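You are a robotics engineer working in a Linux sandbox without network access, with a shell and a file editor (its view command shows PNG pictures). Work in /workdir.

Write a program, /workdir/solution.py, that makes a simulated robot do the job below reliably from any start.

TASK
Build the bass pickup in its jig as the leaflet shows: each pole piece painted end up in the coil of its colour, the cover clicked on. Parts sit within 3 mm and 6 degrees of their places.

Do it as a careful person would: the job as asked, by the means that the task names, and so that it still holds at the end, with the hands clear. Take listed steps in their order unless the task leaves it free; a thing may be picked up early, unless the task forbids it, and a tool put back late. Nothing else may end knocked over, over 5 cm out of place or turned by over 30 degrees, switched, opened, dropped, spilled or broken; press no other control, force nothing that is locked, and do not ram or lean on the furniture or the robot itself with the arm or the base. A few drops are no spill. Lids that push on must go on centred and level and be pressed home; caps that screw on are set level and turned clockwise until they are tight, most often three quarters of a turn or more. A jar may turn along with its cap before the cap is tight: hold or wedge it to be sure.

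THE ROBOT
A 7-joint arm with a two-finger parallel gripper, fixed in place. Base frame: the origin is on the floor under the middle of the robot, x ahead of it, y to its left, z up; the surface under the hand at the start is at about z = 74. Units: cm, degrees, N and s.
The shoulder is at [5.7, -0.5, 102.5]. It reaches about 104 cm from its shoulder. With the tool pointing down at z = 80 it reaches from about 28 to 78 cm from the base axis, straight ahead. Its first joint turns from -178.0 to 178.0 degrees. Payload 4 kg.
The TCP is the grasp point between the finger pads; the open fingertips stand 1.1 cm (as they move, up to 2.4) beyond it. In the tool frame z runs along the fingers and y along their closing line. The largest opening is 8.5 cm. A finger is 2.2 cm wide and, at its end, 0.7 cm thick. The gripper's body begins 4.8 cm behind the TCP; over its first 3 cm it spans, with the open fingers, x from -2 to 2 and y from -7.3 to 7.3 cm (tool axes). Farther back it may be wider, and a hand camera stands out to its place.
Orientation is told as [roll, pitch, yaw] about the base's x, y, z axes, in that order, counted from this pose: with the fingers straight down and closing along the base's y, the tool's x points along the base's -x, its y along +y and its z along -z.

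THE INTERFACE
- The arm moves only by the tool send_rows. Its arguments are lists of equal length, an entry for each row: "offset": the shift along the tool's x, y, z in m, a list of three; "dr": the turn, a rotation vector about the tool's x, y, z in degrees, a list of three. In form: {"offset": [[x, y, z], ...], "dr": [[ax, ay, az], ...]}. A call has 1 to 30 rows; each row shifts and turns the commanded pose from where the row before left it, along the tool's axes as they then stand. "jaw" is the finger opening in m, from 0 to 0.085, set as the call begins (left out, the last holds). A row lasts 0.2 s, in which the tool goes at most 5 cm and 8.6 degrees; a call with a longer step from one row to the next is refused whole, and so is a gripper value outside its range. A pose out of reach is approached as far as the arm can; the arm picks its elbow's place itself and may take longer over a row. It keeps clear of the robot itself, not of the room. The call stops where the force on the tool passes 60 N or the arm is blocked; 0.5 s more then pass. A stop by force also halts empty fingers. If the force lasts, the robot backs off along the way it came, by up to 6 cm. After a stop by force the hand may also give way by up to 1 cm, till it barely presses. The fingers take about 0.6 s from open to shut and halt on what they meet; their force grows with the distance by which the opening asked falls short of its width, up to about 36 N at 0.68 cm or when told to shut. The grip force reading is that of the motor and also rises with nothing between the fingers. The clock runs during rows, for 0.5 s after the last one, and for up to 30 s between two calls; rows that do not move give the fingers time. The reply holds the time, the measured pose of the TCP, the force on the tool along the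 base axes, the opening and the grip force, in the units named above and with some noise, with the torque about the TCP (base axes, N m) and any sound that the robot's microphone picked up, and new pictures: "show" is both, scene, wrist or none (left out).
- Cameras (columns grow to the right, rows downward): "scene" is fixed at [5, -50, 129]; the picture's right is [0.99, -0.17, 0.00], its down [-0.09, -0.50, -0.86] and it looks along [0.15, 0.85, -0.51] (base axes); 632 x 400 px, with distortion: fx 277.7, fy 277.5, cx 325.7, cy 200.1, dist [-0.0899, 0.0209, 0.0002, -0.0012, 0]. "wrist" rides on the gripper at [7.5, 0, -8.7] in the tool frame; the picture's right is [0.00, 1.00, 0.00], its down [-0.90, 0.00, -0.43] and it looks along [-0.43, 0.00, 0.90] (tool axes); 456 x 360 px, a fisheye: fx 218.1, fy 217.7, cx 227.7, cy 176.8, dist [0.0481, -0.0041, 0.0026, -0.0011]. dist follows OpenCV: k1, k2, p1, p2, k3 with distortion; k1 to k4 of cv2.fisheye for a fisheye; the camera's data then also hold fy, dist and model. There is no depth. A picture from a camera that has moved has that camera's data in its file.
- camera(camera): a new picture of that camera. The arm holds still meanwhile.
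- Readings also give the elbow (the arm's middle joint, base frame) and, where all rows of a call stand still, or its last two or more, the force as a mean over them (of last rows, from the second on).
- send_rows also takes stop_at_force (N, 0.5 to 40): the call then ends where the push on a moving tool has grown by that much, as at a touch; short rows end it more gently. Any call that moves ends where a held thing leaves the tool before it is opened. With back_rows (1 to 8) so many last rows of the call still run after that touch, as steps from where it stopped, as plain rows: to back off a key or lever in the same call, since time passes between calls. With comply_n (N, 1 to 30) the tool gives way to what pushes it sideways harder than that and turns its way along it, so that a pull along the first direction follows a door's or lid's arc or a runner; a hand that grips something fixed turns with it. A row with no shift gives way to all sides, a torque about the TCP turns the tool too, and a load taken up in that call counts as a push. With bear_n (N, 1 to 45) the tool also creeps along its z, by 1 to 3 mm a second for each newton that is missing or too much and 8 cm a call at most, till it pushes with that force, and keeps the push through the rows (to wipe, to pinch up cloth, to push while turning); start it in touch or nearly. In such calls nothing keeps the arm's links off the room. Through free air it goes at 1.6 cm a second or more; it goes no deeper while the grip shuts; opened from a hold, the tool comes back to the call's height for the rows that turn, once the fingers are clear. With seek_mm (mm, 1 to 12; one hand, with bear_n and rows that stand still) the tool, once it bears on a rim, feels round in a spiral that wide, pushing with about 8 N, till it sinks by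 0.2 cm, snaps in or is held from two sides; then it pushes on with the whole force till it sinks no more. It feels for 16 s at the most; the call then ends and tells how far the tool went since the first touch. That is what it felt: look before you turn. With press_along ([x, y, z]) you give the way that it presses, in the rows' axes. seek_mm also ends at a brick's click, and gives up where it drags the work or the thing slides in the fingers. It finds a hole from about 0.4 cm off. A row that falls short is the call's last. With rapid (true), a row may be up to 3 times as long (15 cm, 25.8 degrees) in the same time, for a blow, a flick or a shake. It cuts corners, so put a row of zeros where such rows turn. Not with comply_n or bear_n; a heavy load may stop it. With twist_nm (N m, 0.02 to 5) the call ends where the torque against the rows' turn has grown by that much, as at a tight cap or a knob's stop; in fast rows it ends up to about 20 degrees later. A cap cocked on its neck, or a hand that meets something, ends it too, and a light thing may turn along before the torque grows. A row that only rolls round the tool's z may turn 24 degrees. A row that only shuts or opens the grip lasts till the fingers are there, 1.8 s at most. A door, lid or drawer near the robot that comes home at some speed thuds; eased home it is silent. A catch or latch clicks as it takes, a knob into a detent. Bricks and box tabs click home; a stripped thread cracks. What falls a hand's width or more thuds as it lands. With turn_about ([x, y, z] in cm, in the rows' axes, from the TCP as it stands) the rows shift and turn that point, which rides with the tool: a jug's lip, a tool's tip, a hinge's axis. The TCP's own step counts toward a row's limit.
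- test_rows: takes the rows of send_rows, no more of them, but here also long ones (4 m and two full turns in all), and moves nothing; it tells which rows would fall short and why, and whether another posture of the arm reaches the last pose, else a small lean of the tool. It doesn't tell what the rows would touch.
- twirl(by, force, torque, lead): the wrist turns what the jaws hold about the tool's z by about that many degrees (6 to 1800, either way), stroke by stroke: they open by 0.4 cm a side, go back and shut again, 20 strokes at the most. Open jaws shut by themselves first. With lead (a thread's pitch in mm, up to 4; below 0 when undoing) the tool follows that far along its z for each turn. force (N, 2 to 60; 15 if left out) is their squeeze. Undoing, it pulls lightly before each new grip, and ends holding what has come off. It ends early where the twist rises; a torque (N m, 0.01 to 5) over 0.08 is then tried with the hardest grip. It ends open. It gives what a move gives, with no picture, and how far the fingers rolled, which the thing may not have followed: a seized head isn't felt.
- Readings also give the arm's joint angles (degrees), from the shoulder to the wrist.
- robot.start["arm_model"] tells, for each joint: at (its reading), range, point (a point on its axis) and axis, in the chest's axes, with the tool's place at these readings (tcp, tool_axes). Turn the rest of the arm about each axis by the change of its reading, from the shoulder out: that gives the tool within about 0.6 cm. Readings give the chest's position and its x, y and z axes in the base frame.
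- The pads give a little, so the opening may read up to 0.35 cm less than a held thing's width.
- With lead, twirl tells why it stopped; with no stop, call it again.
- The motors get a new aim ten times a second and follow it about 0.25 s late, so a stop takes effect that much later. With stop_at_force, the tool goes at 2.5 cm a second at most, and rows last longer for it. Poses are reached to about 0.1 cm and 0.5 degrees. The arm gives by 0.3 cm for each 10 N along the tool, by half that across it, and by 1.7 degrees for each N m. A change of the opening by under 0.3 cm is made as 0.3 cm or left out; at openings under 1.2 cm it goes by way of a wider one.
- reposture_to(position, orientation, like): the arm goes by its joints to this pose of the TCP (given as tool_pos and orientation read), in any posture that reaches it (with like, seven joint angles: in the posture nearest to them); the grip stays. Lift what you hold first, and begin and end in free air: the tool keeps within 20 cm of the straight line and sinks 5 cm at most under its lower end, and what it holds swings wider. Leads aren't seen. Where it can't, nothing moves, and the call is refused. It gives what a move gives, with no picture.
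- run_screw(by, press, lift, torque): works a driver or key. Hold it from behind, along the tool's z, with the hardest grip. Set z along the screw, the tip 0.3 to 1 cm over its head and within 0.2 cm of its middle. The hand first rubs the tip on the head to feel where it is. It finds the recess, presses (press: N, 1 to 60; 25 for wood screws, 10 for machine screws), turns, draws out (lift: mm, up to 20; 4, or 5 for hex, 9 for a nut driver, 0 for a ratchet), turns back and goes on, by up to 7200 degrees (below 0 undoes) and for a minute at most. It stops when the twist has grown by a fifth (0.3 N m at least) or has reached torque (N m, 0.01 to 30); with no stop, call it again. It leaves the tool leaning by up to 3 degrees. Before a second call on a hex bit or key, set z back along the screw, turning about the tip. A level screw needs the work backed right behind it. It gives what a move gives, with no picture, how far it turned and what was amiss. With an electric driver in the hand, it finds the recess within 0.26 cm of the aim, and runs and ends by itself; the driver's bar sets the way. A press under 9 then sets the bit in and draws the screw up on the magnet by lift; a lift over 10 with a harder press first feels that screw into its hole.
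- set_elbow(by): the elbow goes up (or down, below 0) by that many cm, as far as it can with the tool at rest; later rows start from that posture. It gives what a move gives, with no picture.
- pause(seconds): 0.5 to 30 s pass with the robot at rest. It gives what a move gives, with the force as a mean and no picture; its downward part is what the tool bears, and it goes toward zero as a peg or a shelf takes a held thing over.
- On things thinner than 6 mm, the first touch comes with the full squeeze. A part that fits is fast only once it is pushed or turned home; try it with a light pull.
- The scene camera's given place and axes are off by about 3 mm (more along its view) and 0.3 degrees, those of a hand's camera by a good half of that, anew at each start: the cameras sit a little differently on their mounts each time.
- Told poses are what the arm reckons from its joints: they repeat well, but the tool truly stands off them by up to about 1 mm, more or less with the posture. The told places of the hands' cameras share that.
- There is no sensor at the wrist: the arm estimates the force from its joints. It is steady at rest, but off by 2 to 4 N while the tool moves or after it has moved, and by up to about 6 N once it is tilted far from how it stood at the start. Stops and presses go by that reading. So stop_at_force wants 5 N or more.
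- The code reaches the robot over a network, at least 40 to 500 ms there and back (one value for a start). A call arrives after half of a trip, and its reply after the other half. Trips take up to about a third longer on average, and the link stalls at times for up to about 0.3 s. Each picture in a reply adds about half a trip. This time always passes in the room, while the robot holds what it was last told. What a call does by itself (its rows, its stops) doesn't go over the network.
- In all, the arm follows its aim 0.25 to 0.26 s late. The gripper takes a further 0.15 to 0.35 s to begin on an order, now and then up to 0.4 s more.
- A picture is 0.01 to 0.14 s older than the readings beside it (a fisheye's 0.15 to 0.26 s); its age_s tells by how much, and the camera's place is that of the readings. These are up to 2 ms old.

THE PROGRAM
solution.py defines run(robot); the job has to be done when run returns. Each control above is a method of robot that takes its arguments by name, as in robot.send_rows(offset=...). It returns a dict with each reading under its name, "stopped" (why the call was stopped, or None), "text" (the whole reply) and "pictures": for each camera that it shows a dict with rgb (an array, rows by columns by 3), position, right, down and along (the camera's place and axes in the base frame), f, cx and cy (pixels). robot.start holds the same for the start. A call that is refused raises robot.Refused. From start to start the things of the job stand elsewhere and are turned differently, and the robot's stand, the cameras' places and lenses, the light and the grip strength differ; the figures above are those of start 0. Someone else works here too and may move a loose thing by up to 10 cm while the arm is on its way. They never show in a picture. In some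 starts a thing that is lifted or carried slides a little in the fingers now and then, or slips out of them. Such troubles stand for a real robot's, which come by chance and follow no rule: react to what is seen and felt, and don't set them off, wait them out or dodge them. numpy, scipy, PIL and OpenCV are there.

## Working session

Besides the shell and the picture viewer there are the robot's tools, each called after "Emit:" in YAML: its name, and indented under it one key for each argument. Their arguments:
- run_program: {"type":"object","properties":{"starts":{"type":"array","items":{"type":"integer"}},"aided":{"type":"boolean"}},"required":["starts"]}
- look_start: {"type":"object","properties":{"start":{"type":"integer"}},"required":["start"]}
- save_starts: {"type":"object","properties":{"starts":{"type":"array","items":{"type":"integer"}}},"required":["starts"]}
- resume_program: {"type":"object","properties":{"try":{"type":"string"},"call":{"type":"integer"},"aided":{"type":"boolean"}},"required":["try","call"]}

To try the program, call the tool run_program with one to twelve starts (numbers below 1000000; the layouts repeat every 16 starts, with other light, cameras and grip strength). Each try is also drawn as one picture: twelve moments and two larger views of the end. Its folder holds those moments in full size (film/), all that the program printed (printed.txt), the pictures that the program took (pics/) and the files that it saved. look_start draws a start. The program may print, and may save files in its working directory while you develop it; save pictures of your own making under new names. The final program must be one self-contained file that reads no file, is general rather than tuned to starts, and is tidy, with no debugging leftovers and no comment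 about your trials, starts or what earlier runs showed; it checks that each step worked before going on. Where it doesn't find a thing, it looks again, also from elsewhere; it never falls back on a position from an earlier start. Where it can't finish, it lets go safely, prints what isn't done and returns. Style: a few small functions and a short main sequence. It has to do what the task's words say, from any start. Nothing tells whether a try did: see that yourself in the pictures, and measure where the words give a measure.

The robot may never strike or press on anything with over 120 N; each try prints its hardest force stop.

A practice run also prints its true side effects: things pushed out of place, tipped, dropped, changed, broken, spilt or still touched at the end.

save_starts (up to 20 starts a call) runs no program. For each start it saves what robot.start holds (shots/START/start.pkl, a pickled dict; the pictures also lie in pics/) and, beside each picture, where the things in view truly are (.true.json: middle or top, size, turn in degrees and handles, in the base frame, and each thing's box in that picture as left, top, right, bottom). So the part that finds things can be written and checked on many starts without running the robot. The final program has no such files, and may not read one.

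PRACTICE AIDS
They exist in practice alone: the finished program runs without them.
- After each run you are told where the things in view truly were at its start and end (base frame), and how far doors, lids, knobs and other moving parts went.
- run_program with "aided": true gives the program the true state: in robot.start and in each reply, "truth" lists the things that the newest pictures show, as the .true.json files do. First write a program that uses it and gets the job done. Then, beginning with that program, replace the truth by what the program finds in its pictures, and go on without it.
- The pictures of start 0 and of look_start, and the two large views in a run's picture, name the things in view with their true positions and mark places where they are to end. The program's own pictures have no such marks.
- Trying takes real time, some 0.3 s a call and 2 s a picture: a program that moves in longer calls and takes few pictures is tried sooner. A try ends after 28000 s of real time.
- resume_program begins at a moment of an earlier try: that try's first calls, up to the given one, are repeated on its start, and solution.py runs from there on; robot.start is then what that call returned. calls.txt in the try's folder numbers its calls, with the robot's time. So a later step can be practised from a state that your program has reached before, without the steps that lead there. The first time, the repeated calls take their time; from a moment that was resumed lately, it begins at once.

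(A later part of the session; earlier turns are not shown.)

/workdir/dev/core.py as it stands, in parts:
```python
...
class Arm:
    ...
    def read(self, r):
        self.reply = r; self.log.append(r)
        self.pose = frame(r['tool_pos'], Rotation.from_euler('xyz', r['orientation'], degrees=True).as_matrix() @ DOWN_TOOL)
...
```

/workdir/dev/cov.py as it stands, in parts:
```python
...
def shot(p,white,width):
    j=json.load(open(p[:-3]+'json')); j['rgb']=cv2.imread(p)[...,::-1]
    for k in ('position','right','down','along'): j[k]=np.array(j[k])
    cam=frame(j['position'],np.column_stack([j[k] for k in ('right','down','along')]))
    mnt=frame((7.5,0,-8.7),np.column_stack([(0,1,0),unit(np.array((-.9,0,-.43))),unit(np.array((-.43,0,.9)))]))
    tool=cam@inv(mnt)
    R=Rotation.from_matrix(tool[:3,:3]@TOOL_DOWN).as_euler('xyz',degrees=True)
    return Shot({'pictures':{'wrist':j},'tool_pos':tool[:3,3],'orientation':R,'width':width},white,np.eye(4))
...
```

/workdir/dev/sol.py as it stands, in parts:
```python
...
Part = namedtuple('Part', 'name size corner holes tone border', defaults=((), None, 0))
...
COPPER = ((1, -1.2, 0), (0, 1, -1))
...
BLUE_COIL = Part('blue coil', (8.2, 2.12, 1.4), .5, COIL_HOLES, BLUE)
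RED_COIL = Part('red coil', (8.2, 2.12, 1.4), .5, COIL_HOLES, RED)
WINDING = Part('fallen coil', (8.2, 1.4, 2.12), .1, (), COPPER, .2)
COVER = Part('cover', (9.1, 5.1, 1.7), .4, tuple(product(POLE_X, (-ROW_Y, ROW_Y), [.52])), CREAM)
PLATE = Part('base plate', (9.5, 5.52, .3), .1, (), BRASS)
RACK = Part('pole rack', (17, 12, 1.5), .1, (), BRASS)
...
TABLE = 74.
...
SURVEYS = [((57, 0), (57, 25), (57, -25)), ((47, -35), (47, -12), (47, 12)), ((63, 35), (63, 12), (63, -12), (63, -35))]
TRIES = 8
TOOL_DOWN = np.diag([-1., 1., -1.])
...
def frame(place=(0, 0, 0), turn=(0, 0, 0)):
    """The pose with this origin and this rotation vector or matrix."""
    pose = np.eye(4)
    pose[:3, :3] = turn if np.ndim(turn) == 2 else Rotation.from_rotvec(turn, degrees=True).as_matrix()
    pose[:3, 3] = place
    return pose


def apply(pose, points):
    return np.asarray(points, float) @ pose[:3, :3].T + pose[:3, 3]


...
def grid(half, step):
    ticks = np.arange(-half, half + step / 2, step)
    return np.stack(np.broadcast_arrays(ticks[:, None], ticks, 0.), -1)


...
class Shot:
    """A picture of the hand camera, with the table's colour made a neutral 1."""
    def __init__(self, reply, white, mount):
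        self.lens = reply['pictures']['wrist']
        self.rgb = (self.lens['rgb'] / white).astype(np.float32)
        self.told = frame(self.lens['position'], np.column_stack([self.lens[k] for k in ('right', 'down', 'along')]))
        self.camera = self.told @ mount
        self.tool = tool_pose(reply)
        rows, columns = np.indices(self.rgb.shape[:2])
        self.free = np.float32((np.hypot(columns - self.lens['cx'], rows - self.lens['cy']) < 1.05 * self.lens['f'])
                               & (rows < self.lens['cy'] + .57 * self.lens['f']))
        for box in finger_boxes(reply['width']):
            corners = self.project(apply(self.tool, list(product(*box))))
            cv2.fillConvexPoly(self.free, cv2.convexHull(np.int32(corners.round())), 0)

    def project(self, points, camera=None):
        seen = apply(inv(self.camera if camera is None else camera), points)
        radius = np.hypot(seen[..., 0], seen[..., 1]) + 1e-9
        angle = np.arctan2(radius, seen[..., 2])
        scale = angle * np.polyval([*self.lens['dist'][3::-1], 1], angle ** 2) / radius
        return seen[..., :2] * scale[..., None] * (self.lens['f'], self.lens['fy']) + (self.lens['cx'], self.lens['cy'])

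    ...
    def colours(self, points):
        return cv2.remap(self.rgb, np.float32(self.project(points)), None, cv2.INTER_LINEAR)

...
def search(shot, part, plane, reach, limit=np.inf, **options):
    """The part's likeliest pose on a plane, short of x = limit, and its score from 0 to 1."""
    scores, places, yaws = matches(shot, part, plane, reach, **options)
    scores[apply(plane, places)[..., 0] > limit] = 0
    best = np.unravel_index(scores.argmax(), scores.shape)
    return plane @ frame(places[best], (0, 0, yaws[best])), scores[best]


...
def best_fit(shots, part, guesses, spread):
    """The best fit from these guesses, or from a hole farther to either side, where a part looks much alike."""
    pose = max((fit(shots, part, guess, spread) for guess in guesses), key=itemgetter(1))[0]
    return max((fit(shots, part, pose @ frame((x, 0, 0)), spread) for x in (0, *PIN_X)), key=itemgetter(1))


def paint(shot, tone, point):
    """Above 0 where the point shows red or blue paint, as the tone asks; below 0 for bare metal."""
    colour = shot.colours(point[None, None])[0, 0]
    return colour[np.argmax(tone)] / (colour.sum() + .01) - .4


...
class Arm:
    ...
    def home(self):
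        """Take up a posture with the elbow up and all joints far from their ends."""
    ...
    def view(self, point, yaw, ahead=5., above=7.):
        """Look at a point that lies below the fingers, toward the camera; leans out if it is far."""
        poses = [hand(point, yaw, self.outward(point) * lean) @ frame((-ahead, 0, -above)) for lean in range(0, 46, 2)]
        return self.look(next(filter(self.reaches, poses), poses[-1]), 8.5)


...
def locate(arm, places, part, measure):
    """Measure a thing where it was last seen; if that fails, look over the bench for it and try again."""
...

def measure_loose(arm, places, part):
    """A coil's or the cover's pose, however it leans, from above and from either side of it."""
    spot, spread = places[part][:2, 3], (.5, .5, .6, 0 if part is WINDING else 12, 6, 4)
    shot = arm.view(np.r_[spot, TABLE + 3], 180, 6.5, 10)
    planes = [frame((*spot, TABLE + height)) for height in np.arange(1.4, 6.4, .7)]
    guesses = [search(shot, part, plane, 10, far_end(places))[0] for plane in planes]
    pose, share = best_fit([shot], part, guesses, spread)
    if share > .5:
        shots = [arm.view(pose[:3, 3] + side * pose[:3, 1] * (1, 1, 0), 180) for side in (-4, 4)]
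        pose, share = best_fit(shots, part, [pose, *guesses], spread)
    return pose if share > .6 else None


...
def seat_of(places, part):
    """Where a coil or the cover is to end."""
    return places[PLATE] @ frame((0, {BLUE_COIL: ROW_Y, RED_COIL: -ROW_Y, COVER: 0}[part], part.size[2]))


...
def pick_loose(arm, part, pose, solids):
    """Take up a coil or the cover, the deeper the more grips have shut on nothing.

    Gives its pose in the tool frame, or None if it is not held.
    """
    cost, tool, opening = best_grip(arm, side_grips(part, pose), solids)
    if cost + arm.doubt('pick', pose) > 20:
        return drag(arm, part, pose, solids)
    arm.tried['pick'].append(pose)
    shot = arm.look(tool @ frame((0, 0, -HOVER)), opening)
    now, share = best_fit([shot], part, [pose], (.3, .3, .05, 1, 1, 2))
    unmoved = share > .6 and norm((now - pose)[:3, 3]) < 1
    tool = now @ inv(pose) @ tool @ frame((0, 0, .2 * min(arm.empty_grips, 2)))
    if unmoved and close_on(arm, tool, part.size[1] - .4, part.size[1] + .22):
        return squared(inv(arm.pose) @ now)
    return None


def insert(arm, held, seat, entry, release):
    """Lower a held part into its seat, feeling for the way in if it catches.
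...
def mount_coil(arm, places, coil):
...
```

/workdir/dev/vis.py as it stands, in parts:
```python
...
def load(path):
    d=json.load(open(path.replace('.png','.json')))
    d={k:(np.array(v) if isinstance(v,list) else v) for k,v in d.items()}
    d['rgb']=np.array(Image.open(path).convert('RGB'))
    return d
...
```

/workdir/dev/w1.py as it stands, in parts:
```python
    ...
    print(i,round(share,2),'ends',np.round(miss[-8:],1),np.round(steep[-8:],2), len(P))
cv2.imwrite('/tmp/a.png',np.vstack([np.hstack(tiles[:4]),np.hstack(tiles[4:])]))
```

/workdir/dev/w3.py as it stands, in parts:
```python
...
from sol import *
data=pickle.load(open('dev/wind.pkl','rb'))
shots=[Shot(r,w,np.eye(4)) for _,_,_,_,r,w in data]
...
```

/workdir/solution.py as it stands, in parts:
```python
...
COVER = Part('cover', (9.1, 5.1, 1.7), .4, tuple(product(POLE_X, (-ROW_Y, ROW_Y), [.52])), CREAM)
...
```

```bash
cd /workdir; tail -n +13 /tmp/bash_jobs.1000/2f3297471743/stdout; cat /tmp/bash_jobs.1000/2f3297471743/stderr | tail; pgrep -fa w4.py; sed -i 's/with Pool(4) as p: R=.*/cv2.setNumThreads(1)\nfor d in [d for d in ds if "fallen coil" in open(d+"\/trace.txt").read()]+ds[::9]: print(*job(d),sep="\\n",flush=True)/; /^print(.true/d; /^F=sorted/d' dev/w4.py; tail -4 dev/w4.py; (OMP_NUM_THREADS=1 timeout 500 python dev/w4.py 2>&1 | sed -u 's/np.float64//g' > /tmp/w4.txt); sort -t'(' -k4 /tmp/w4.txt | grep -c .; cat /tmp/w4.txt | grep . | head -150
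```

```text
2
79
multiprocessing.pool.RemoteTraceback: 
"""
Traceback (most recent call last):
  File "/workdir/dev/w4.py", line 7, in job
    L=pickle.load(open(d+'/log.pkl','rb'))
                  ~~~~^^^^^^^^^^^^^^^^^^^
FileNotFoundError: [Errno 2] No such file or directory: 'runs/030_start113/log.pkl'
"""

The above exception was the direct cause of the following exception:

Traceback (most recent call last):
  File "/workdir/dev/w4.py", line 27, in <module>
    with Pool(4) as p: R=sum(p.map(job,ds[::2]+[d for d in ds[1::2] if 'fallen coil' in open(d+'/trace.txt').read()]),[])
                             ~~~~~^^^^^^^^^^^^^^^^^^^^^^^^^^^^^^^^^^^^^^^^^^^^^^^^^^^^^^^^^^^^^^^^^^^^^^^^^^^^^^^^^^^
FileNotFoundError: [Errno 2] No such file or directory: 'runs/030_start113/log.pkl'
ds=[t[:-10] for t in sorted(glob.glob('runs/*/trace.txt')) if int(t[5:8])>=25]
print(len(ds))
cv2.setNumThreads(1)
for d in [d for d in ds if "fallen coil" in open(d+"/trace.txt").read()]+ds[::9]: print(*job(d),sep="\n",flush=True)
122
79
('025_start112', 12, (0.62), (0.55), 99, [65.1, -24.8, 74.6])
('025_start112', 25, (0.59), (0.57), 99, [73.5, -6.0, 76.9])
('025_start112', 26, (0.62), (0.53), 99, [73.5, -7.8, 76.9])
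('025_start112', 32, (0.61), (0.59), 99, [73.5, -8.0, 77.0])
('025_start112', 45, (0.55), (0.55), 99, [73.5, -8.0, 77.0])
('025_start112', 58, (0.96), (0.95), (2.03), [73.0, -5.8, 77.2])
('025_start112', 61, (0.93), (0.71), (0.64), [73.0, -6.3, 78.6])
('025_start112', 113, (0.57), (0.52), 99, [72.2, -5.7, 76.5])
('025_start112', 171, (0.55), (0.49), 99, [70.9, -8.1, 76.5])
('025_start112', 179, (0.5), (0.52), 99, [70.5, -11.3, 76.6])
('025_start112', 187, (0.79), (0.53), 99, [69.6, -8.2, 76.0])
('025_start112', 210, (0.48), (0.38), 99, [75.0, -24.5, 75.1])
('025_start112', 223, (0.59), (0.53), 99, [68.5, -11.3, 77.0])
('025_start112', 253, (0.61), (0.62), 99, [66.2, -6.0, 77.6])
('025_start112', 280, (0.68), (0.6), 99, [67.6, -6.9, 79.8])
('025_start112', 308, (0.57), (0.56), 99, [65.9, -6.3, 77.7])
('025_start112', 323, (0.59), (0.5), 99, [68.2, -6.3, 78.6])
('025_start112', 349, (0.59), (0.54), 99, [68.8, -7.0, 80.9])
('025_start112', 365, (0.64), (0.56), 99, [68.6, -7.0, 80.9])
('025_start114', 12, (0.46), (0.43), 99, [65.9, -8.0, 76.8])
('025_start114', 25, (0.55), (0.58), 99, [54.9, -7.9, 75.9])
('025_start114', 38, (0.61), (0.66), (14.71), [57.7, -7.1, 77.9])
('025_start114', 49, (0.55), (0.48), 99, [57.9, -7.0, 79.1])
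('025_start114', 50, (0.59), (0.44), 99, [56.2, -8.1, 78.5])
('025_start114', 73, (0.55), (0.51), (14.19), [58.6, -6.2, 79.2])
('025_start114', 158, (0.55), (0.51), (3.68), [63.9, 4.0, 77.1])
('025_start114', 171, (0.48), (0.45), (1.97), [69.0, 3.6, 78.5])
('025_start115', 12, (0.59), (0.72), 99, [58.8, -8.7, 76.4])
('025_start115', 25, (0.55), (0.52), 99, [63.6, 8.9, 76.9])
('025_start115', 28, (0.54), (0.49), 99, [68.3, 6.9, 77.2])
('025_start115', 34, (0.52), (0.49), 99, [57.3, -8.0, 74.9])
('025_start115', 45, (0.61), (0.51), 99, [58.0, -8.3, 75.9])
('025_start115', 58, (0.71), (0.49), 99, [68.2, 6.9, 77.3])
('025_start115', 75, (0.59), (0.53), 99, [56.7, -9.5, 76.4])
('025_start115', 88, (0.55), (0.61), 99, [65.1, 6.3, 80.3])
('025_start115', 111, (0.61), (0.49), 99, [68.8, 1.3, 81.0])
('025_start115', 124, (0.62), (0.4), 99, [64.1, 8.3, 78.2])
('025_start115', 137, (0.61), (0.48), 99, [63.9, 6.9, 77.9])
('025_start118', 12, (0.68), (0.51), 99, [64.9, -31.6, 75.8])
('025_start118', 80, (0.54), (0.53), (2.29), [70.3, -11.6, 77.5])
('025_start118', 96, (0.61), (0.54), (2.14), [70.4, -11.6, 77.6])
('025_start118', 109, (0.54), (0.52), (2.76), [70.2, -13.8, 79.1])
('025_start118', 125, (0.59), (0.56), (2.09), [70.3, -11.8, 77.7])
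('025_start118', 143, (0.55), (0.52), (2.41), [70.2, -11.4, 77.3])
('025_start118', 188, (0.52), (0.38), (15.78), [69.2, -26.4, 73.2])
('025_start118', 205, (0.68), (0.57), (4.36), [68.7, -13.7, 80.7])
('025_start118', 218, (0.32), (0.38), (3.06), [69.1, -11.3, 78.2])
('031_start112', 80, (0.48), (0.41), (7.48), [70.8, -14.3, 78.6])
('032_start133', 12, (0.62), (0.62), 99, [65.2, -16.9, 76.3])
('032_start133', 25, (0.55), (0.82), 99, [65.1, -17.1, 76.1])
('032_start133', 33, (0.62), (0.81), 99, [65.1, -17.1, 76.1])
('032_start133', 42, (0.5), (0.72), 99, [65.1, -17.1, 76.1])
('032_start133', 57, (0.71), (0.74), 99, [65.1, -17.1, 76.0])
('032_start133', 66, (0.77), (0.51), 99, [65.1, -17.1, 76.1])
('032_start133', 85, (0.52), (0.41), 99, [63.6, -16.9, 77.7])
('032_start133', 236, (0.54), (0.46), 99, [78.4, -25.4, 73.5])
('032_start138', 200, (0.59), (0.53), 99, [76.7, -25.4, 74.5])
('033_start115', 12, (0.88), (0.52), (0.45), [67.1, -2.1, 77.9])
('033_start115', 13, (0.86), (0.74), (0.36), [67.3, -2.1, 78.0])
('033_start115', 96, (0.52), (0.49), 99, [69.1, 1.1, 81.2])
('034_start117', 58, (0.57), (0.29), 99, [64.1, -19.0, 80.2])
('034_start117', 61, (0.57), (0.53), 99, [69.9, -16.1, 75.6])
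('034_start117', 67, (0.54), (0.5), 99, [69.9, -16.1, 75.8])
('034_start117', 90, (0.48), (0.5), 99, [78.5, -24.8, 74.4])
('039_start178', 12, (0.39), (0.38), 99, [65.6, -8.0, 76.1])
('039_start178', 22, (0.38), (0.45), 99, [66.6, -7.9, 75.9])
('039_start178', 35, (0.96), (0.83), (0.53), [74.2, -13.6, 76.3])
('039_start178', 36, (1.0), (0.95), (0.28), [74.3, -13.6, 76.6])
('039_start185', 96, (0.55), (0.48), (23.34), [54.2, -23.7, 76.0])
('039_start185', 119, (0.3), (0.45), (23.96), [66.9, -25.5, 79.7])
('039_start185', 132, (0.61), (0.55), (2.71), [60.9, -3.7, 80.3])
('039_start185', 142, (0.32), (0.36), (7.99), [60.6, -9.8, 78.8])
('039_start186', 157, (0.46), (0.49), 99, [76.9, -26.6, 74.1])
('042_start215', 12, (0.59), (0.55), 99, [55.3, -31.5, 76.4])
('042_start215', 25, (0.95), (0.77), (0.39), [64.4, -11.8, 79.7])
('042_start215', 26, (0.93), (0.79), (0.39), [64.4, -11.8, 79.7])
('042_start215', 60, (0.23), (0.27), 99, [54.4, -34.7, 78.2])
('042_start215', 209, (0.48), (0.26), 99, [66.1, -32.4, 76.8])
('046_start225', 12, (0.77), (0.66), 99, [60.1, -14.2, 75.3])
('046_start225', 24, (0.57), (0.59), 99, [63.7, -3.1, 76.3])
('046_start225', 196, (0.45), (0.39), 99, [68.8, -7.5, 78.9])
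('055_start2005', 11, (0.68), (0.77), (0.26), [67.5, 2.7, 79.0])
('055_start2005', 12, (0.68), (0.74), (0.36), [67.4, 2.7, 78.8])
('055_start2005', 18, (0.75), (0.65), (0.27), [67.4, 2.7, 78.9])
('055_start2005', 19, (0.71), (0.71), (0.29), [67.4, 2.7, 78.9])
('055_start2005', 23, (0.77), (0.63), (0.29), [67.4, 2.7, 78.8])
('055_start2005', 24, (0.61), (0.53), (0.14), [67.5, 2.6, 79.0])
('055_start2005', 30, (0.82), (0.68), (0.24), [67.5, 2.7, 79.0])
('055_start2005', 31, (0.8), (0.59), (1.5), [67.6, 1.0, 78.9])
('055_start2005', 40, (0.88), (0.72), (0.26), [61.8, 2.6, 76.0])
('055_start2005', 46, (0.8), (0.8), (0.39), [61.7, 2.6, 75.9])
('055_start2005', 47, (0.82), (0.75), (0.3), [61.8, 2.6, 76.0])
('055_start2005', 53, (0.82), (0.82), (0.25), [61.8, 2.6, 76.0])
('055_start2005', 54, (0.93), (0.77), (0.26), [61.8, 2.5, 76.0])
('025_start112', 12, (0.62), (0.55), 99, [65.1, -24.8, 74.6])
('025_start112', 25, (0.59), (0.57), 99, [73.5, -6.0, 76.9])
('025_start112', 26, (0.62), (0.53), 99, [73.5, -7.8, 76.9])
('025_start112', 32, (0.61), (0.59), 99, [73.5, -8.0, 77.0])
('025_start112', 45, (0.55), (0.55), 99, [73.5, -8.0, 77.0])
('025_start112', 58, (0.96), (0.95), (2.03), [73.0, -5.8, 77.2])
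('025_start112', 61, (0.93), (0.71), (0.64), [73.0, -6.3, 78.6])
('025_start112', 113, (0.57), (0.52), 99, [72.2, -5.7, 76.5])
('025_start112', 171, (0.55), (0.49), 99, [70.9, -8.1, 76.5])
('025_start112', 179, (0.5), (0.52), 99, [70.5, -11.3, 76.6])
('025_start112', 187, (0.79), (0.53), 99, [69.6, -8.2, 76.0])
('025_start112', 210, (0.48), (0.38), 99, [75.0, -24.5, 75.1])
('025_start112', 223, (0.59), (0.53), 99, [68.5, -11.3, 77.0])
('025_start112', 253, (0.61), (0.62), 99, [66.2, -6.0, 77.6])
('025_start112', 280, (0.68), (0.6), 99, [67.6, -6.9, 79.8])
('025_start112', 308, (0.57), (0.56), 99, [65.9, -6.3, 77.7])
('025_start112', 323, (0.59), (0.5), 99, [68.2, -6.3, 78.6])
('025_start112', 349, (0.59), (0.54), 99, [68.8, -7.0, 80.9])
('025_start112', 365, (0.64), (0.56), 99, [68.6, -7.0, 80.9])
Traceback (most recent call last):
  File "/workdir/dev/w4.py", line 28, in <module>
    for d in [d for d in ds if "fallen coil" in open(d+"/trace.txt").read()]+ds[::9]: print(*job(d),sep="\n",flush=True)
                                                                                             ~~~^^^
  File "/workdir/dev/w4.py", line 7, in job
    L=pickle.load(open(d+'/log.pkl','rb'))
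                  ~~~~^^^^^^^^^^^^^^^^^^^
FileNotFoundError: [Errno 2] No such file or directory: 'runs/027_start115/log.pkl'
```

```bash
cd /workdir; cat > dev/w5.py <<'E'
import pickle, sys, glob, re, numpy as np, cv2
sys.path.insert(0,'dev')
from sol import *
def white_of(L):
    first=next(r for r in L[1:] if r.get('pictures')); return np.median(first['pictures']['wrist']['rgb'][40:300,60:400],axis=(0,1))
def copper(s,pose):
    c=s.colours(apply(pose,grid(.4,.1)*WINDING.size))
    return np.median((c@np.transpose(COPPER)).min(-1)/(c.sum(-1)+.01))
data=pickle.load(open('dev/wind.pkl','rb'))
part=WINDING._replace(size=(8.0,1.4,2.12),border=.165)
T={}
for d,i,pick,t,r,w in data:
    s=Shot(r,w,np.eye(4)); g=frame(np.add(t['centre'],(0,0,1.06)),(0,0,t['yaw']))
    pose,_=best_fit([s],part,[g],(.3,.3,.05,1,1,2))
    T.setdefault(d,[]).append(round(float(copper(s,pose)),3))
for k,v in T.items(): print('true',k,min(v),max(v))
rows=[eval(l) for l in open('/tmp/w4.txt') if l.startswith("('")]
seen=set(); F=[]
for d in sorted({r[0] for r in rows}):
    L=pickle.load(open('runs/'+d+'/log.pkl','rb')); w=white_of(L)
    ms=[i for i,r in enumerate(L) if r.get('pictures') and 'measure_loose' in r.get('tag','')]
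    for r in rows:
        if r[0]!=d or r[4]<3 or r[3]<.5 or (d,r[1]) in seen: continue
        seen.add((d,r[1])); k=ms.index(r[1]); S=[Shot(L[j],w,np.eye(4)) for j in ms[k:k+3]]
        spread=(.5,.5,.6,0,6,4); spot=S[0].camera[:2,3]-(1,0)
        gs=[search(S[0],part,frame((*spot,TABLE+h)),10,85)[0] for h in np.arange(1.4,6.4,.7)]
        pose,s1=best_fit(S[:1],part,gs,spread); pose,s2=best_fit(S[1:],part,[pose,*gs],spread)
        print('false',d,r[1],round(s2,2),[round(float(copper(s,pose)),3) for s in S],flush=True)
E
OMP_NUM_THREADS=1 timeout 560 python dev/w5.py
```

```text
true 025_start112 0.028 0.134
true 031_start112 0.126 0.176
true 033_start115 0.118 0.152
true 034_start117 0.107 0.141
true 039_start178 0.116 0.181
true 039_start185 0.088 0.197
true 042_start215 0.137 0.158
true 055_start2005 0.121 0.15
false 025_start112 12 0.55 [0.005, 0.058, -0.016]
false 025_start112 25 0.57 [0.025, 0.025, 0.019]
false 025_start112 26 0.53 [0.064, 0.023, 0.043]
false 025_start112 32 0.59 [0.016, 0.011, 0.035]
false 025_start112 45 0.55 [0.046, 0.027, 0.03]
false 025_start112 113 0.52 [0.034, 0.036, 0.032]
false 025_start112 179 0.52 [0.094, 0.038, 0.103]
false 025_start112 187 0.53 [0.101, 0.194, 0.076]
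false 025_start112 223 0.53 [0.046, 0.007, 0.009]
false 025_start112 253 0.62 [0.02, -0.009, 0.043]
false 025_start112 280 0.6 [0.058, -0.01, 0.044]
false 025_start112 308 0.56 [0.013, -0.008, 0.04]
false 025_start112 323 0.5 [0.051, -0.002, 0.035]
false 025_start112 349 0.54 [0.068, 0.004, 0.045]
false 025_start112 365 0.56 [0.056, 0.004, 0.046]
false 025_start114 25 0.58 [0.015, 0.013, 0.014]
false 025_start114 38 0.66 [0.028, -0.057, 0.024]
false 025_start114 73 0.51 [0.028, -0.047, 0.024]
false 025_start114 158 0.51 [0.012, -0.01, -0.002]
false 025_start115 12 0.72 [-0.047, 0.124, -0.09]
false 025_start115 25 0.52 [0.028, 0.003, 0.0]
false 025_start115 45 0.51 [0.068, 0.13, 0.083]
false 025_start115 75 0.53 [0.003, 0.012, -0.005]
false 025_start115 88 0.61 [0.152, 0.159, 0.044]
false 025_start118 12 0.51 [-0.13, 0.091, -0.156]
false 025_start118 205 0.57 [-0.067, -0.073, -0.003]
false 032_start133 12 0.62 [-0.141, 0.119, -0.155]
false 032_start133 25 0.82 [-0.023, 0.168, -0.051]
false 032_start133 33 0.81 [-0.023, 0.166, -0.04]
false 032_start133 42 0.72 [-0.033, 0.149, -0.159]
false 032_start133 57 0.74 [-0.074, 0.124, -0.157]
false 032_start133 66 0.51 [-0.104, 0.074, -0.157]
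false 032_start138 200 0.53 [-0.04, -0.014, -0.04]
false 034_start117 61 0.53 [0.016, 0.019, 0.013]
false 034_start117 67 0.5 [-0.006, 0.006, 0.004]
false 034_start117 90 0.5 [-0.048, -0.046, -0.053]
false 042_start215 12 0.55 [-0.118, 0.101, -0.162]
false 046_start225 12 0.66 [0.155, 0.208, 0.146]
false 046_start225 24 0.59 [0.029, 0.0, 0.039]
```

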